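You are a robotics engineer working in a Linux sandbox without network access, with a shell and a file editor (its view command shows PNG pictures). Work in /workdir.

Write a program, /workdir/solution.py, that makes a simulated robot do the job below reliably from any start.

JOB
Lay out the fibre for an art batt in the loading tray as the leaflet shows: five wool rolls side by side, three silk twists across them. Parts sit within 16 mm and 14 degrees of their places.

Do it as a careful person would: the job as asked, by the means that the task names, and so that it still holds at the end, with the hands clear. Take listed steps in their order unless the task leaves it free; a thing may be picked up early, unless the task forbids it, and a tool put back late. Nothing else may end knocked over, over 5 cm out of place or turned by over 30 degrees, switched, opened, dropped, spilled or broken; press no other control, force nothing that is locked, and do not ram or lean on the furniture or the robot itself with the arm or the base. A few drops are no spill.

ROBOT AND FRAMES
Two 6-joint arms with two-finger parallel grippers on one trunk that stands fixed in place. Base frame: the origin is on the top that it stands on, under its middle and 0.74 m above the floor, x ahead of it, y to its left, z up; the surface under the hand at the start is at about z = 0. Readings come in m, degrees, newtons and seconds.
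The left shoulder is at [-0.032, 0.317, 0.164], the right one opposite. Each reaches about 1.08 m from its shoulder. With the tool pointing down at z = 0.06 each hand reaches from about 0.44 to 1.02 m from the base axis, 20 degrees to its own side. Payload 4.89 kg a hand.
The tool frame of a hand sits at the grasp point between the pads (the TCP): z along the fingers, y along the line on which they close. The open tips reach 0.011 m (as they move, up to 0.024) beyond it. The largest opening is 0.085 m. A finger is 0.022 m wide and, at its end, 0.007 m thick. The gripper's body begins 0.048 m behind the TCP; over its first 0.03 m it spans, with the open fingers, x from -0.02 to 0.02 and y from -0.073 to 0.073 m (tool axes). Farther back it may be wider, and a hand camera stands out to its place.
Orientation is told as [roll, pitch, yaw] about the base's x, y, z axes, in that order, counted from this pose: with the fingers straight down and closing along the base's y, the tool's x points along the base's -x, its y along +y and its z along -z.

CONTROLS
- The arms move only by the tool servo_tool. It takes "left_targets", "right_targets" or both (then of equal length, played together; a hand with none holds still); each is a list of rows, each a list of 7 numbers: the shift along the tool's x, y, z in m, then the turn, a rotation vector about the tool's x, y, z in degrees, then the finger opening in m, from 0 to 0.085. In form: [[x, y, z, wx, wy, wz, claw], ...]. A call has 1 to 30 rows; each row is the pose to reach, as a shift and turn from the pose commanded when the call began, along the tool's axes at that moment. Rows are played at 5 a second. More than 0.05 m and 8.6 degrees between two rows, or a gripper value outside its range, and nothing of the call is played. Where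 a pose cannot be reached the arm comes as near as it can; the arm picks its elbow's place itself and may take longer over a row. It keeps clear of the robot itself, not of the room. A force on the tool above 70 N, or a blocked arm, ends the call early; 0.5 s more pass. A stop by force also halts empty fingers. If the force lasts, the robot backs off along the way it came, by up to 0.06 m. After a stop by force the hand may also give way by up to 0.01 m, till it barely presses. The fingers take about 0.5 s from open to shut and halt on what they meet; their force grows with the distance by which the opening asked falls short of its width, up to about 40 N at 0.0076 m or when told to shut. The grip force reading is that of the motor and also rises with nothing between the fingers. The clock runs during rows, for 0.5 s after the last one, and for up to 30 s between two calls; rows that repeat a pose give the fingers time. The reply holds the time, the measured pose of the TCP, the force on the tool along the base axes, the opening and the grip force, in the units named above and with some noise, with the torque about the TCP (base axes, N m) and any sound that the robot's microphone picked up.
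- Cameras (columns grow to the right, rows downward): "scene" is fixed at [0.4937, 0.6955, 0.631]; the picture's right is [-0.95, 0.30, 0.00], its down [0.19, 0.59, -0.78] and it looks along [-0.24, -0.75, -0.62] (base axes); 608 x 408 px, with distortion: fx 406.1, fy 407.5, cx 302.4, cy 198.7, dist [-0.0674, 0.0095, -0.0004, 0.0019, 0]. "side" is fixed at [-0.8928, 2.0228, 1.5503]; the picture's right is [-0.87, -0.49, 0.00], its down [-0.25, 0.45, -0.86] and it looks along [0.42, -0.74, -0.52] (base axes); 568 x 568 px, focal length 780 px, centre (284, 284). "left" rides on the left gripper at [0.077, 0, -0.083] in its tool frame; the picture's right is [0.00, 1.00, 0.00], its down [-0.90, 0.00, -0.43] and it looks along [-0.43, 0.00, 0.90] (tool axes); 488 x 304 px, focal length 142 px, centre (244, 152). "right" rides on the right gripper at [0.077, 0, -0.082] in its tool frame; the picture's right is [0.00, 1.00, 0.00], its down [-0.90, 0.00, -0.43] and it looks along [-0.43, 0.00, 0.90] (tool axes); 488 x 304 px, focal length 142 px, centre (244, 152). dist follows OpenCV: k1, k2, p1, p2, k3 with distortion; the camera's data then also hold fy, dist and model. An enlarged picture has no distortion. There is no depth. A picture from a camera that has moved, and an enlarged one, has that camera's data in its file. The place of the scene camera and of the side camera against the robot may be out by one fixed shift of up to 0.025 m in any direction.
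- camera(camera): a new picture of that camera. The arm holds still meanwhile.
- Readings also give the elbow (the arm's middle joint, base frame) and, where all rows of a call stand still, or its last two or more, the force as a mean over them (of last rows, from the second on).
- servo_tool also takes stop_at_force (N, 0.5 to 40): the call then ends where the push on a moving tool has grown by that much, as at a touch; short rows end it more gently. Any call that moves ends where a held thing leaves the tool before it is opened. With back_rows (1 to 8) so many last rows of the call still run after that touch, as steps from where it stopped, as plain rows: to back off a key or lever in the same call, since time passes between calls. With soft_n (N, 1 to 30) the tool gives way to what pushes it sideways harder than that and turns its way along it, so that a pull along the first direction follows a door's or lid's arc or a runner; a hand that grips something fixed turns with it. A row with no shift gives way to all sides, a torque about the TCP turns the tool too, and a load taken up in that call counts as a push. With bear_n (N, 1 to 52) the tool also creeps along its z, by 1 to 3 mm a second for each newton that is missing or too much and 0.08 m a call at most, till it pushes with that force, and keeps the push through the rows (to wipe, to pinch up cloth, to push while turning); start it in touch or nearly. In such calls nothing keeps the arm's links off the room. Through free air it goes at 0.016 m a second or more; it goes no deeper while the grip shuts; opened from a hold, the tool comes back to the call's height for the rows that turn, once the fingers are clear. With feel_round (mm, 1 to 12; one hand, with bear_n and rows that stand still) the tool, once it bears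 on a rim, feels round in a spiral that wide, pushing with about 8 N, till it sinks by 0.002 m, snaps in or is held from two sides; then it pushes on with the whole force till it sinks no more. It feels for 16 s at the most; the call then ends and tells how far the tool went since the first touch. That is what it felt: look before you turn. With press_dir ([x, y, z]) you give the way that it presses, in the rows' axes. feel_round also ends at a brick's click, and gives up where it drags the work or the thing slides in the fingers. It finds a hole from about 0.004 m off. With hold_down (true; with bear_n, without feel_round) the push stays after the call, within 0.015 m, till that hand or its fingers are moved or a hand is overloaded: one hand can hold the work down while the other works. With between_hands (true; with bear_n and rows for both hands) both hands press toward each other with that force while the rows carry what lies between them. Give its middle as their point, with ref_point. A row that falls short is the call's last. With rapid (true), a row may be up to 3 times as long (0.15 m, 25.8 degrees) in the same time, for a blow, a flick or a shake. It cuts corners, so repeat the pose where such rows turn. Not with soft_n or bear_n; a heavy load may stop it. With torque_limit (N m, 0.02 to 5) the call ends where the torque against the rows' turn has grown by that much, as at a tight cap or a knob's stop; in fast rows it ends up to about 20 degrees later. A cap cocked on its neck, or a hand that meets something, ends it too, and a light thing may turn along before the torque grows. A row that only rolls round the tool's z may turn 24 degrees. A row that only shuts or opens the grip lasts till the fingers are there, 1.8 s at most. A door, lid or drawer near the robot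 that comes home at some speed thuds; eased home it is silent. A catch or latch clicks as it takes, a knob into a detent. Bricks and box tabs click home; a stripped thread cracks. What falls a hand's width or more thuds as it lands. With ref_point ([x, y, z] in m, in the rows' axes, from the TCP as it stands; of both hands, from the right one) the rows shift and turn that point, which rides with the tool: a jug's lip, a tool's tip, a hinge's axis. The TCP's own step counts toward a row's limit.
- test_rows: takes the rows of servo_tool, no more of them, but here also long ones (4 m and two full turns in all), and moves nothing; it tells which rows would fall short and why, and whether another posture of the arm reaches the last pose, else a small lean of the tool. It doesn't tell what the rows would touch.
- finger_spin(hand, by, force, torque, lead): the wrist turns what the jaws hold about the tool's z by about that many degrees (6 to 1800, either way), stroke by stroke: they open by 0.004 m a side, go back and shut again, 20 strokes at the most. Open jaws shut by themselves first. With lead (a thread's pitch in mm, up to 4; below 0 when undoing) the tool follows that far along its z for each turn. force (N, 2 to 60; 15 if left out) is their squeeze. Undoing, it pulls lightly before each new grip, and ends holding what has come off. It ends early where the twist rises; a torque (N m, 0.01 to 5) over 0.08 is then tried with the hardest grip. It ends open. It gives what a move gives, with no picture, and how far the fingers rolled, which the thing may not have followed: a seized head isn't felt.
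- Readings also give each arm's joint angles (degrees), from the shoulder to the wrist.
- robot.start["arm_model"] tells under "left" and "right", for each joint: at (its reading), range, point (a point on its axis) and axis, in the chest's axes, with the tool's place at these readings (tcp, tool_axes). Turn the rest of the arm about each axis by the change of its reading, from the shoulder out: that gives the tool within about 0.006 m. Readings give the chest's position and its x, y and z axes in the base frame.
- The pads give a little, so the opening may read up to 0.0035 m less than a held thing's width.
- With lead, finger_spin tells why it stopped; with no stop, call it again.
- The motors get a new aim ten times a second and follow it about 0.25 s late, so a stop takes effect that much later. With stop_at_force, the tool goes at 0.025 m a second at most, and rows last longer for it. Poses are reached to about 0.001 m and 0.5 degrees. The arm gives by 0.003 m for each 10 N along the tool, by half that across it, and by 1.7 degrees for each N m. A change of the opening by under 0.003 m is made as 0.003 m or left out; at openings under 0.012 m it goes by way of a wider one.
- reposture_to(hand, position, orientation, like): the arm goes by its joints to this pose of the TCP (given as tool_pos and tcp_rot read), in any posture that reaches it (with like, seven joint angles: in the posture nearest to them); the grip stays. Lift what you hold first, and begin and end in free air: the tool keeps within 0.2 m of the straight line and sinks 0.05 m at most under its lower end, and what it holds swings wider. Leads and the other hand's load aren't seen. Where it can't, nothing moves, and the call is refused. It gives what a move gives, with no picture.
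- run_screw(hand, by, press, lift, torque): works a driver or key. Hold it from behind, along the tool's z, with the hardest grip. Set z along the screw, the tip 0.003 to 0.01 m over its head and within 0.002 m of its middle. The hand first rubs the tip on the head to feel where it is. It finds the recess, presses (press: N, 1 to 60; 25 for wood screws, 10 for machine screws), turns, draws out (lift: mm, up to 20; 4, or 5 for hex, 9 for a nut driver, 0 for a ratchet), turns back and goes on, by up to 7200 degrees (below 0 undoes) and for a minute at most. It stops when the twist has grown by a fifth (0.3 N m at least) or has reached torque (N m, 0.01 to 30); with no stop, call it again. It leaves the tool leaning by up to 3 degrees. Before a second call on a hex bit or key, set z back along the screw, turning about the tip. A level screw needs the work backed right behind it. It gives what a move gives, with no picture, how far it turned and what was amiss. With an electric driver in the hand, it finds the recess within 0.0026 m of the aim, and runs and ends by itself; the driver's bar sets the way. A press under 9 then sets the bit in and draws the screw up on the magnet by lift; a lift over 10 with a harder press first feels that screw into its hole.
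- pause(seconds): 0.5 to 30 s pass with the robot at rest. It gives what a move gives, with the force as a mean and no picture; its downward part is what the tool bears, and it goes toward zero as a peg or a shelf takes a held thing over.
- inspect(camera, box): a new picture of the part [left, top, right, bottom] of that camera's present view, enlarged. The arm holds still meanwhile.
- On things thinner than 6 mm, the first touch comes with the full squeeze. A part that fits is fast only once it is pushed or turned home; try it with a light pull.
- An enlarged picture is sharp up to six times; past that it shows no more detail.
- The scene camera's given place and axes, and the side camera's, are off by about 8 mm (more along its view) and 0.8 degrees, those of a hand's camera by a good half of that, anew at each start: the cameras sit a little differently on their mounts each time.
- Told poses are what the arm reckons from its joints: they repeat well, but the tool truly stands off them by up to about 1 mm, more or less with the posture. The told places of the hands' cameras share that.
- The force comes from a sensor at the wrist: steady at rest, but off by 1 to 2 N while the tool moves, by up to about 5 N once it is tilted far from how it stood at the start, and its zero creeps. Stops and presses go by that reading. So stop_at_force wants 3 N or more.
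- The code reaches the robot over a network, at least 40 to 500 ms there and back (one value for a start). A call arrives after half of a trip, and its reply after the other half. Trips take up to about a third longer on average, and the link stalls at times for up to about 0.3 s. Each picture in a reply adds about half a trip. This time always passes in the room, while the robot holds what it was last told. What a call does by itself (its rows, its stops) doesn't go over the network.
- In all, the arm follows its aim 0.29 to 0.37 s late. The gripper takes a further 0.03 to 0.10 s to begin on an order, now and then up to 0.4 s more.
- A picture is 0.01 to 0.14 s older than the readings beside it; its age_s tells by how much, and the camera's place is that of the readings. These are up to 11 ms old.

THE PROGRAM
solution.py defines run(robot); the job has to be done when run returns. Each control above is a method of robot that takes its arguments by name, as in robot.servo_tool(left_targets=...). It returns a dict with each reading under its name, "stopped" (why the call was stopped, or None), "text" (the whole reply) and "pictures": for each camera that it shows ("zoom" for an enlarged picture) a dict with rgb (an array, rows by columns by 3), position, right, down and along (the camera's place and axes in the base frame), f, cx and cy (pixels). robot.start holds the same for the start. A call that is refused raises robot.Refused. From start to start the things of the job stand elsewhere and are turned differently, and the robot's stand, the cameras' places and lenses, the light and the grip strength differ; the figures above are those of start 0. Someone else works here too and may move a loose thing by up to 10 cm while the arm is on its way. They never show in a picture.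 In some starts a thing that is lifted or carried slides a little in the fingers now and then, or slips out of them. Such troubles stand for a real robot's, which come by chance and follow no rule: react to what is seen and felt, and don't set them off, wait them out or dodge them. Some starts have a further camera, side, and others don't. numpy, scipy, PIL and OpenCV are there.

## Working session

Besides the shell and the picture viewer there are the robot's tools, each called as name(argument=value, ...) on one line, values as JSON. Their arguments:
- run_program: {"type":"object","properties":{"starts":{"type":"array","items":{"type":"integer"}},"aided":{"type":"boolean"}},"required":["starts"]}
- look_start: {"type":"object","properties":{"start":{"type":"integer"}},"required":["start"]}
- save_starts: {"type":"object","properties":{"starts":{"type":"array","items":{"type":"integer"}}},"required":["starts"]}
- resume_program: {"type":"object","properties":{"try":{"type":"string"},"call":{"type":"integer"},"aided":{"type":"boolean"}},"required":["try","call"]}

Start 0 reads:
time_s: 0.0
left_tool_pos: [0.3849, -0.0525, 0.3327]
left_tcp_rot: [0.0, 0.0, 0.0]
left_force: [0.0, 0.0, 0.0]
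left_moment: [0.0, 0.0, 0.0]
left_width: 0.0852
left_grasp_force: 0.1
left_joint angles: [42.0, 8.9, 0.0, 82.4, 91.3, 90.0, 42.0]
left_elbow: [0.104, 0.3711, 0.584]
right_tool_pos: [0.4719, -0.5157, 0.2587]
right_tcp_rot: [-0.1, -0.1, 0.1]
right_force: [0.0, 0.0, 0.0]
right_moment: [0.0, 0.0, 0.0]
right_width: 0.0852
right_grasp_force: 0.1
right_joint angles: [-31.6, -11.3, 0.0, 113.1, 102.0, 90.0, -31.7]
right_elbow: [-0.0071, -0.3701, 0.581]
chest position: [0.0002, -0.0002, 0.1638]
chest axes: [[1.0, 0.0004, 0.0], [-0.0004, 1.0, 0.0], [0.0, 0.0, 1.0]]
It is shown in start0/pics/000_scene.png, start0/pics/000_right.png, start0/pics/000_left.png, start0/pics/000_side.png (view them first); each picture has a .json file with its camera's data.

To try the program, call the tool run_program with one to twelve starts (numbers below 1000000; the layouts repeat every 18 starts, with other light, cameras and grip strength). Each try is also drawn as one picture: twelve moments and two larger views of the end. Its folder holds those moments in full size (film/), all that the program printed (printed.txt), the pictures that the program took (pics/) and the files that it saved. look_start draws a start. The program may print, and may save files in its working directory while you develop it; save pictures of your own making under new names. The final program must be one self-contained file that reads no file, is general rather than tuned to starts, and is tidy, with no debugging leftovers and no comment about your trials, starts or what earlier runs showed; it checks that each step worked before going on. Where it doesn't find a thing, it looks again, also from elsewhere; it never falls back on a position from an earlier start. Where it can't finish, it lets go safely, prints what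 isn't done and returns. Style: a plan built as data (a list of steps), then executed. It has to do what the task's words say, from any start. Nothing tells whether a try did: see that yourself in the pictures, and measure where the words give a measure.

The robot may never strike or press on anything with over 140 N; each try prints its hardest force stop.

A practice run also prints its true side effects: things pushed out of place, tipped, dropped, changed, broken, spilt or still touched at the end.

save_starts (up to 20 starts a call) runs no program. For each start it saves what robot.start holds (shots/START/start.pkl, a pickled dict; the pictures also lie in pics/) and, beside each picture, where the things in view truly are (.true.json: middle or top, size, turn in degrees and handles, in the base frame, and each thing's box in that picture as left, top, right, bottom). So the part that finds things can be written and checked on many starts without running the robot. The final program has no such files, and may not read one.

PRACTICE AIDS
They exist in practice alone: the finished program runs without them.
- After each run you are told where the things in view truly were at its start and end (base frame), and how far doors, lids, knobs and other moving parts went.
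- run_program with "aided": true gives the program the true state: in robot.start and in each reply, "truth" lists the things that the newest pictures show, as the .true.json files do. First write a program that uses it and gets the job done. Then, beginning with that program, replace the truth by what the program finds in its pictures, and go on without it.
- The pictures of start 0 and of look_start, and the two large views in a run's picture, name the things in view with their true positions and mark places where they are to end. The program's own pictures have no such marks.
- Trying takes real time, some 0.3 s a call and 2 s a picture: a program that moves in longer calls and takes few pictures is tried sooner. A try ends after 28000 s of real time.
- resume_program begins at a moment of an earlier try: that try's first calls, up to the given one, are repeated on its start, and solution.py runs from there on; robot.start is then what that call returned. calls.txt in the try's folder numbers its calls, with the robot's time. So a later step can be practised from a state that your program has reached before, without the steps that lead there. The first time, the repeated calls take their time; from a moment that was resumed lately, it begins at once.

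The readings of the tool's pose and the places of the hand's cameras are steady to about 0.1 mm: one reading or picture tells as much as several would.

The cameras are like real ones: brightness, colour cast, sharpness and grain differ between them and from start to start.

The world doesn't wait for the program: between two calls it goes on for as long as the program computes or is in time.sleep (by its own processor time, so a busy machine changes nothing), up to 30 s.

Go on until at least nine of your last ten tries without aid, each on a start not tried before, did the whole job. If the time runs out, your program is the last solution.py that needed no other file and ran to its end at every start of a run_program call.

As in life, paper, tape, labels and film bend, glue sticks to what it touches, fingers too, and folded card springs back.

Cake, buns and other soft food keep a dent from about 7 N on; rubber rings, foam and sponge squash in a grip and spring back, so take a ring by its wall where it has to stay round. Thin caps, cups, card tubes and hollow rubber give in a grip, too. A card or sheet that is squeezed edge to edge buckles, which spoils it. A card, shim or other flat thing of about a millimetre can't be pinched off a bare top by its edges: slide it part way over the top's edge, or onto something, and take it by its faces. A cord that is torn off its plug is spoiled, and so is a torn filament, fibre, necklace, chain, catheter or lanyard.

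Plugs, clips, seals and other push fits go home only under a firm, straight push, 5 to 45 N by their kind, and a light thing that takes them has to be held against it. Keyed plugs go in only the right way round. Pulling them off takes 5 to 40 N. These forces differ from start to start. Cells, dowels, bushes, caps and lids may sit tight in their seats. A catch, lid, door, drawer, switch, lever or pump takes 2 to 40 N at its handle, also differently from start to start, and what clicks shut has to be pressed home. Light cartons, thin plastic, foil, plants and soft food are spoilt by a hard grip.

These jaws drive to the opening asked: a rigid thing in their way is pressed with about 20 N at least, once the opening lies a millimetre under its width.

```bash
cd /workdir; ls -laR . | head -50; for f in start0/pics/*.json; do echo $f; cat $f; echo; done; nproc; free -g; python3 -V
```

```text
.:
total 16
drwxr-xr-x  4 agent agent 4096 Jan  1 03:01 .
drwxr-xr-x 22 root  root  4096 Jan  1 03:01 ..
drwxr-xr-x  2 agent agent 4096 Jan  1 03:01 pics
drwxr-xr-x  3 agent agent 4096 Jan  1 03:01 start0

./pics:
total 8
drwxr-xr-x 2 agent agent 4096 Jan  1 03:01 .
drwxr-xr-x 4 agent agent 4096 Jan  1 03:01 ..

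./start0:
total 12
drwxr-xr-x 3 agent agent 4096 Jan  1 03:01 .
drwxr-xr-x 4 agent agent 4096 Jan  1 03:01 ..
drwxr-xr-x 2 agent agent 4096 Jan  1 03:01 pics

./start0/pics:
total 1312
drwxr-xr-x 2 agent agent   4096 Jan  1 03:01 .
drwxr-xr-x 3 agent agent   4096 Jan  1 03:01 ..
-rw-r--r-- 1 agent agent    195 Jan  1  1970 000_left.json
-rw-r--r-- 1 agent agent 241826 Jan  1  1970 000_left.png
-rw-r--r-- 1 agent agent    197 Jan  1  1970 000_right.json
-rw-r--r-- 1 agent agent 255576 Jan  1  1970 000_right.png
-rw-r--r-- 1 agent agent    275 Jan  1  1970 000_scene.json
-rw-r--r-- 1 agent agent 329715 Jan  1  1970 000_scene.png
-rw-r--r-- 1 agent agent    198 Jan  1  1970 000_side.json
-rw-r--r-- 1 agent agent 482495 Jan  1  1970 000_side.png
start0/pics/000_left.json
{"position": [0.3082, -0.0522, 0.4167], "right": [0.001, 1.0, 0.0012], "down": [0.9036, -0.0015, 0.4284], "along": [0.4284, 0.0006, -0.9036], "f": 142.1, "cx": 244.0, "cy": 152.0, "age_s": 0.037}
start0/pics/000_right.json
{"position": [0.396, -0.5151, 0.3411], "right": [-0.0011, 1.0, -0.0009], "down": [0.9026, 0.0014, 0.4304], "along": [0.4304, -0.0004, -0.9026], "f": 142.1, "cx": 244.0, "cy": 152.0, "age_s": 0.035}
start0/pics/000_scene.json
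{"position": [0.4937, 0.6955, 0.631], "right": [-0.954, 0.2997, 0.0], "down": [0.1858, 0.5916, -0.7845], "along": [-0.2351, -0.7485, -0.6201], "f": 406.1, "cx": 302.4, "cy": 198.7, "fy": 407.5, "dist": [-0.0674, 0.0095, -0.0004, 0.0019, 0], "model": "radial", "age_s": 0.027}
start0/pics/000_side.json
{"position": [-0.8928, 2.0228, 1.5503], "right": [-0.8696, -0.4938, 0.0], "down": [-0.2548, 0.4487, -0.8566], "along": [0.423, -0.7448, -0.516], "f": 780.3, "cx": 284.0, "cy": 284.0, "age_s": 0.035}
2
               total        used        free      shared  buff/cache   available
Mem:               3           0           3           0           0           3
Swap:              0           0           0
Python 3.13.15
```

View /workdir/start0/pics/000_scene.png

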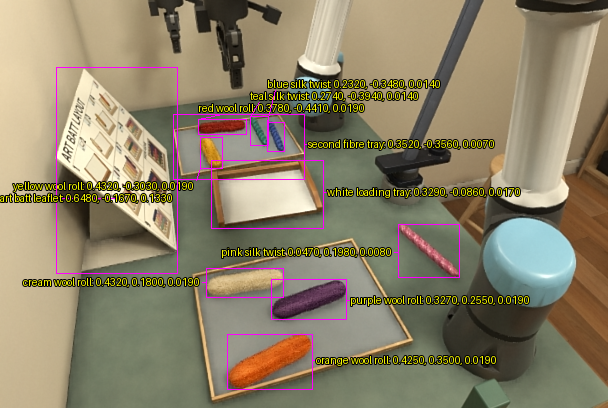

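View /workdir/start0/pics/000_right.png

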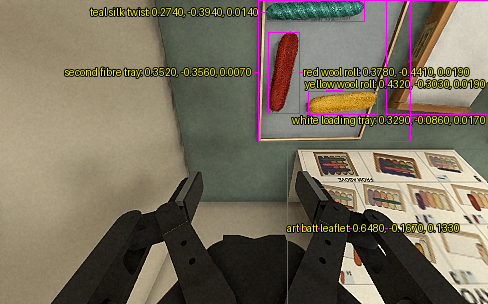

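View /workdir/start0/pics/000_left.png

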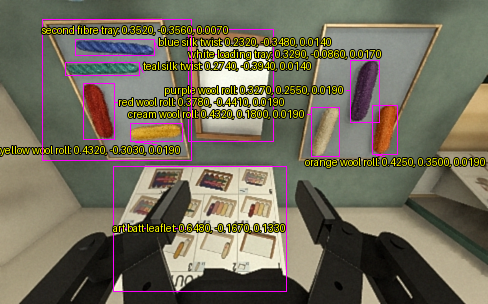

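View /workdir/start0/pics/000_side.png

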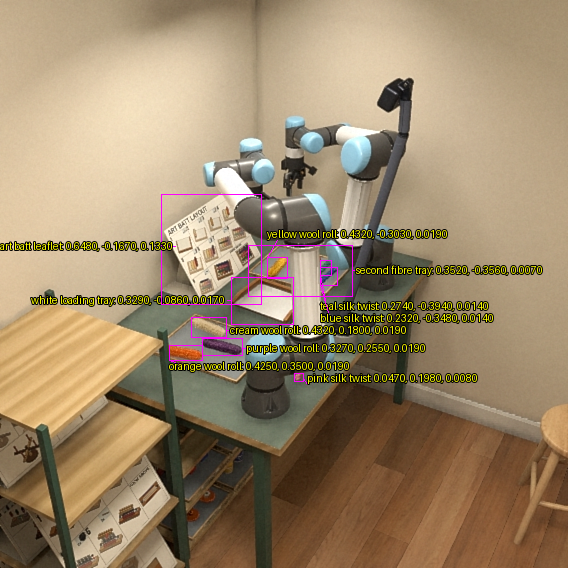

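save_starts(starts=[0,1,2,3,4,5,6,7,8,9,10,11,12,13,14,15,16,17])

```text
shots/0: start.pkl, pics/000_scene.true.json, pics/000_right.true.json, pics/000_left.true.json, pics/000_side.true.json
shots/1: start.pkl, pics/000_scene.true.json, pics/000_right.true.json, pics/000_left.true.json, pics/000_side.true.json
shots/2: start.pkl, pics/000_scene.true.json, pics/000_right.true.json, pics/000_left.true.json, pics/000_side.true.json
shots/3: start.pkl, pics/000_scene.true.json, pics/000_right.true.json, pics/000_left.true.json, pics/000_side.true.json
shots/4: start.pkl, pics/000_scene.true.json, pics/000_right.true.json, pics/000_left.true.json, pics/000_side.true.json
shots/5: start.pkl, pics/000_scene.true.json, pics/000_right.true.json, pics/000_left.true.json, pics/000_side.true.json
shots/6: start.pkl, pics/000_scene.true.json, pics/000_right.true.json, pics/000_left.true.json, pics/000_side.true.json
shots/7: start.pkl, pics/000_scene.true.json, pics/000_right.true.json, pics/000_left.true.json, pics/000_side.true.json
shots/8: start.pkl, pics/000_scene.true.json, pics/000_right.true.json, pics/000_left.true.json, pics/000_side.true.json
shots/9: start.pkl, pics/000_scene.true.json, pics/000_right.true.json, pics/000_left.true.json, pics/000_side.true.json
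shots/10: start.pkl, pics/000_scene.true.json, pics/000_right.true.json, pics/000_left.true.json, pics/000_side.true.json
shots/11: start.pkl, pics/000_scene.true.json, pics/000_right.true.json, pics/000_left.true.json, pics/000_side.true.json
shots/12: start.pkl, pics/000_scene.true.json, pics/000_right.true.json, pics/000_left.true.json, pics/000_side.true.json
shots/13: start.pkl, pics/000_scene.true.json, pics/000_right.true.json, pics/000_left.true.json, pics/000_side.true.json
shots/14: start.pkl, pics/000_scene.true.json, pics/000_right.true.json, pics/000_left.true.json, pics/000_side.true.json
shots/15: start.pkl, pics/000_scene.true.json, pics/000_right.true.json, pics/000_left.true.json, pics/000_side.true.json
shots/16: start.pkl, pics/000_scene.true.json, pics/000_right.true.json, pics/000_left.true.json, pics/000_side.true.json
shots/17: start.pkl, pics/000_scene.true.json, pics/000_right.true.json, pics/000_left.true.json, pics/000_side.true.json
```

look_start(start=1)

```text
time_s: 0.0
left_tool_pos: [0.4742, -0.0204, 0.2466]
left_tcp_rot: [0.0, 0.0, 0.1]
left_force: [0.0, 0.0, 0.0]
left_moment: [0.0, 0.0, 0.0]
left_width: 0.0853
left_grasp_force: 0.2
left_joint angles: [33.9, 14.6, 0.0, 88.1, 102.8, 90.0, 34.0]
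left_elbow: [0.145, 0.3539, 0.575]
right_tool_pos: [0.3717, -0.5137, 0.3391]
right_tcp_rot: [0.0, -0.1, 0.2]
right_force: [0.0, 0.0, 0.0]
right_moment: [0.0, 0.0, 0.0]
right_width: 0.0853
right_grasp_force: 0.0
right_joint angles: [-41.2, -27.2, 0.0, 111.4, 84.4, 90.0, -41.3]
right_elbow: [-0.081, -0.2869, 0.5421]
chest position: [0.0001, -0.0, 0.1639]
chest axes: [[1.0, 0.0004, 0.0], [-0.0004, 1.0, 0.0], [0.0, 0.0, 1.0]]
pictures: runs/002_start1/pics/000_scene.png, runs/002_start1/pics/000_right.png, runs/002_start1/pics/000_left.png, runs/002_start1/pics/000_side.png
```

```bash
cd /workdir; ls shots/0/pics; cat shots/0/pics/000_scene.true.json; echo; python3 -c "
import pickle
s=pickle.load(open('shots/0/start.pkl','rb'))
for k,v in s.items():
    if k=='pictures':
        for c,p in v.items(): print(c,{a:(b.shape if hasattr(b,'shape') else b) for a,b in p.items()})
    else: print(k,repr(v))
"
python3 - <<'E'
from PIL import Image
ims=[Image.open(f'/workdir/shots/{i}/pics/000_scene.png') for i in range(18)]
print([im.size for im in ims])
for k in range(3):
    W=Image.new('RGB',(640*3,440*2))
    for j in range(6):
        W.paste(ims[k*6+j],((j%3)*640,(j//3)*440))
    W.save(f'/workdir/pics/scenes{k}.png')
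E
```

```text
000_left.json
000_left.png
000_left.true.json
000_right.json
000_right.png
000_right.true.json
000_scene.json
000_scene.png
000_scene.true.json
000_side.json
000_side.png
000_side.true.json
{"time_s": 0.0, "things": [{"name": "white loading tray", "centre": [0.329, -0.086, 0.017], "size": [0.242, 0.185, 0.034], "yaw": -4.0, "tilt": 0, "foot_top_z": [0.0, 0.034], "box": [211, 160, 323, 228]}, {"name": "cream wool roll", "centre": [0.432, 0.18, 0.019], "size": [0.139, 0.034, 0.026], "yaw": -6.0, "tilt": 0, "foot_top_z": [0.006, 0.032], "box": [206, 268, 283, 297]}, {"name": "yellow wool roll", "centre": [0.432, -0.303, 0.019], "size": [0.139, 0.034, 0.026], "yaw": 96.0, "tilt": 0, "foot_top_z": [0.006, 0.032], "box": [200, 137, 222, 168]}, {"name": "orange wool roll", "centre": [0.425, 0.35, 0.019], "size": [0.139, 0.034, 0.026], "yaw": 13.0, "tilt": 0, "foot_top_z": [0.006, 0.032], "box": [227, 334, 312, 389]}, {"name": "red wool roll", "centre": [0.378, -0.441, 0.019], "size": [0.139, 0.034, 0.026], "yaw": -7.0, "tilt": 0, "foot_top_z": [0.006, 0.032], "box": [198, 119, 246, 134]}, {"name": "purple wool roll", "centre": [0.327, 0.255, 0.019], "size": [0.139, 0.034, 0.026], "yaw": 6.0, "tilt": 0, "foot_top_z": [0.006, 0.032], "box": [271, 279, 346, 319]}, {"name": "teal silk twist", "centre": [0.274, -0.394, 0.014], "size": [0.168, 0.02, 0.016], "yaw": -89.0, "tilt": 0, "foot_top_z": [0.006, 0.022], "box": [250, 116, 268, 145]}, {"name": "pink silk twist", "centre": [0.047, 0.198, 0.008], "size": [0.168, 0.02, 0.016], "yaw": 103.0, "tilt": 0, "foot_top_z": [0.0, 0.016], "box": [398, 224, 459, 277]}, {"name": "blue silk twist", "centre": [0.232, -0.348, 0.014], "size": [0.168, 0.02, 0.016], "yaw": -93.0, "tilt": 0, "foot_top_z": [0.006, 0.022], "box": [267,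 122, 284, 151]}, {"name": "second fibre tray", "centre": [0.352, -0.356, 0.007], "size": [0.26, 0.34, 0.013], "yaw": -89.0, "tilt": 0, "foot_top_z": [0.0, 0.013], "box": [173, 114, 304, 179]}, {"name": "art batt leaflet", "centre": [0.648, -0.167, 0.133], "size": [0.42, 0.193, 0.265], "yaw": -90.0, "tilt": 0, "foot_top_z": [0.0, 0.265], "box": [56, 67, 177, 273]}]}
stopped None
text 'time_s: 0.0\nleft_tool_pos: [0.3849, -0.0525, 0.3327]\nleft_tcp_rot: [0.0, 0.0, 0.0]\nleft_force: [0.0, 0.0, 0.0]\nleft_moment: [0.0, 0.0, 0.0]\nleft_width: 0.0852\nleft_grasp_force: 0.1\nleft_joint angles: [42.0, 8.9, 0.0, 82.4, 91.3, 90.0, 42.0]\nleft_elbow: [0.104, 0.3711, 0.584]\nright_tool_pos: [0.4719, -0.5157, 0.2587]\nright_tcp_rot: [-0.1, -0.1, 0.1]\nright_force: [0.0, 0.0, 0.0]\nright_moment: [0.0, 0.0, 0.0]\nright_width: 0.0852\nright_grasp_force: 0.1\nright_joint angles: [-31.6, -11.3, 0.0, 113.1, 102.0, 90.0, -31.7]\nright_elbow: [-0.0071, -0.3701, 0.581]\nchest position: [0.0002, -0.0002, 0.1638]\nchest axes: [[1.0, 0.0004, 0.0], [-0.0004, 1.0, 0.0], [0.0, 0.0, 1.0]]'
time_s 0.0
left_tool_pos [0.3849, -0.0525, 0.3327]
left_tcp_rot [0.0, 0.0, 0.0]
left_force [0.0, 0.0, 0.0]
left_moment [0.0, 0.0, 0.0]
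left_width 0.0852
left_grasp_force 0.1
left_joint angles [42.0, 8.9, 0.0, 82.4, 91.3, 90.0, 42.0]
left_elbow [0.104, 0.3711, 0.584]
right_tool_pos [0.4719, -0.5157, 0.2587]
right_tcp_rot [-0.1, -0.1, 0.1]
right_force [0.0, 0.0, 0.0]
right_moment [0.0, 0.0, 0.0]
right_width 0.0852
right_grasp_force 0.1
right_joint angles [-31.6, -11.3, 0.0, 113.1, 102.0, 90.0, -31.7]
right_elbow [-0.0071, -0.3701, 0.581]
chest position [0.0002, -0.0002, 0.1638]
chest axes [[1.0, 0.0004, 0.0], [-0.0004, 1.0, 0.0], [0.0, 0.0, 1.0]]
scene {'position': (3,), 'right': (3,), 'down': (3,), 'along': (3,), 'f': 406.1, 'cx': 302.4, 'cy': 198.7, 'fy': 407.5, 'dist': (5,), 'model': 'radial', 'age_s': 0.027, 'rgb': (408, 608, 3)}
right {'position': (3,), 'right': (3,), 'down': (3,), 'along': (3,), 'f': 142.1, 'cx': 244.0, 'cy': 152.0, 'age_s': 0.035, 'rgb': (304, 488, 3)}
left {'position': (3,), 'right': (3,), 'down': (3,), 'along': (3,), 'f': 142.1, 'cx': 244.0, 'cy': 152.0, 'age_s': 0.037, 'rgb': (304, 488, 3)}
side {'position': (3,), 'right': (3,), 'down': (3,), 'along': (3,), 'f': 780.3, 'cx': 284.0, 'cy': 284.0, 'age_s': 0.035, 'rgb': (568, 568, 3)}
arm_model {'left': {'at': [41.99, 8.93, 0.0, 82.4, 91.3, 90.0, 42.01], 'range': [[-170.0, 170.0], [-95.0, 112.0], [0.0, 0.0], [2.0, 164.0], [-66.0, 273.0], [-170.0, 170.0], [-175.0, 175.0]], 'point': [[0.06, 0.42, 0.0], [-0.0323, 0.3174, 0.0], [-0.0323, 0.3174, 0.0], [0.1043, 0.3707, 0.4199], [0.3956, 0.1085, 0.4108], [0.3106, 0.0141, 0.4108], [0.3849, -0.0528, 0.3107]], 'axis': [[0.0, 0.0, -1.0], [0.6691, 0.7432, 0.0], [0.0, 0.0, 0.0], [0.6691, 0.7432, 0.0], [-0.6691, -0.7432, 0.0], [0.7432, -0.6691, -0.0005], [0.0004, -0.0003, 1.0]], 'slides': [False, False, False, False, False, False, False], 'tcp': [0.3848, -0.0527, 0.1687], 'tool_axes': [[-1.0, -0.0002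, 0.0004], [-0.0002, 1.0, 0.0003], [-0.0004, 0.0003, -1.0]]}, 'right': {'at': [-31.57, -11.31, 0.0, 113.13, 101.96, 90.04, -31.67], 'range': [[-170.0, 170.0], [-95.0, 112.0], [0.0, 0.0], [2.0, 164.0], [-66.0, 273.0], [-170.0, 170.0], [-175.0, 175.0]], 'point': [[0.06, -0.42, 0.0], [0.1322, -0.3024, 0.0], [0.1322, -0.3024, 0.0], [-0.0074, -0.3704, 0.4168], [0.3196, -0.5713, 0.3365], [0.386, -0.4631, 0.3365], [0.4714, -0.5156, 0.2368]], 'axis': [[0.0, 0.0, 1.0], [0.5235, 0.852, 0.0], [0.0, 0.0, 0.0], [0.5235, 0.852, 0.0], [-0.5235, -0.852, 0.0], [-0.852, 0.5235, -0.0025], [0.0018, -0.0019, -1.0]], 'slides': [False, False, False, False, False, False, False], 'tcp': [0.4717, -0.5159, 0.0947], 'tool_axes': [[-1.0, -0.0019, -0.0017], [-0.0019, 1.0, -0.0019], [0.0018, -0.0019, -1.0]]}}
[(608, 408), (608, 408), (608, 408), (608, 408), (608, 408), (608, 408), (608, 408), (608, 408), (608, 408), (608, 408), (608, 408), (608, 408), (608, 408), (608, 408), (608, 408), (608, 408), (608, 408), (608, 408)]
```

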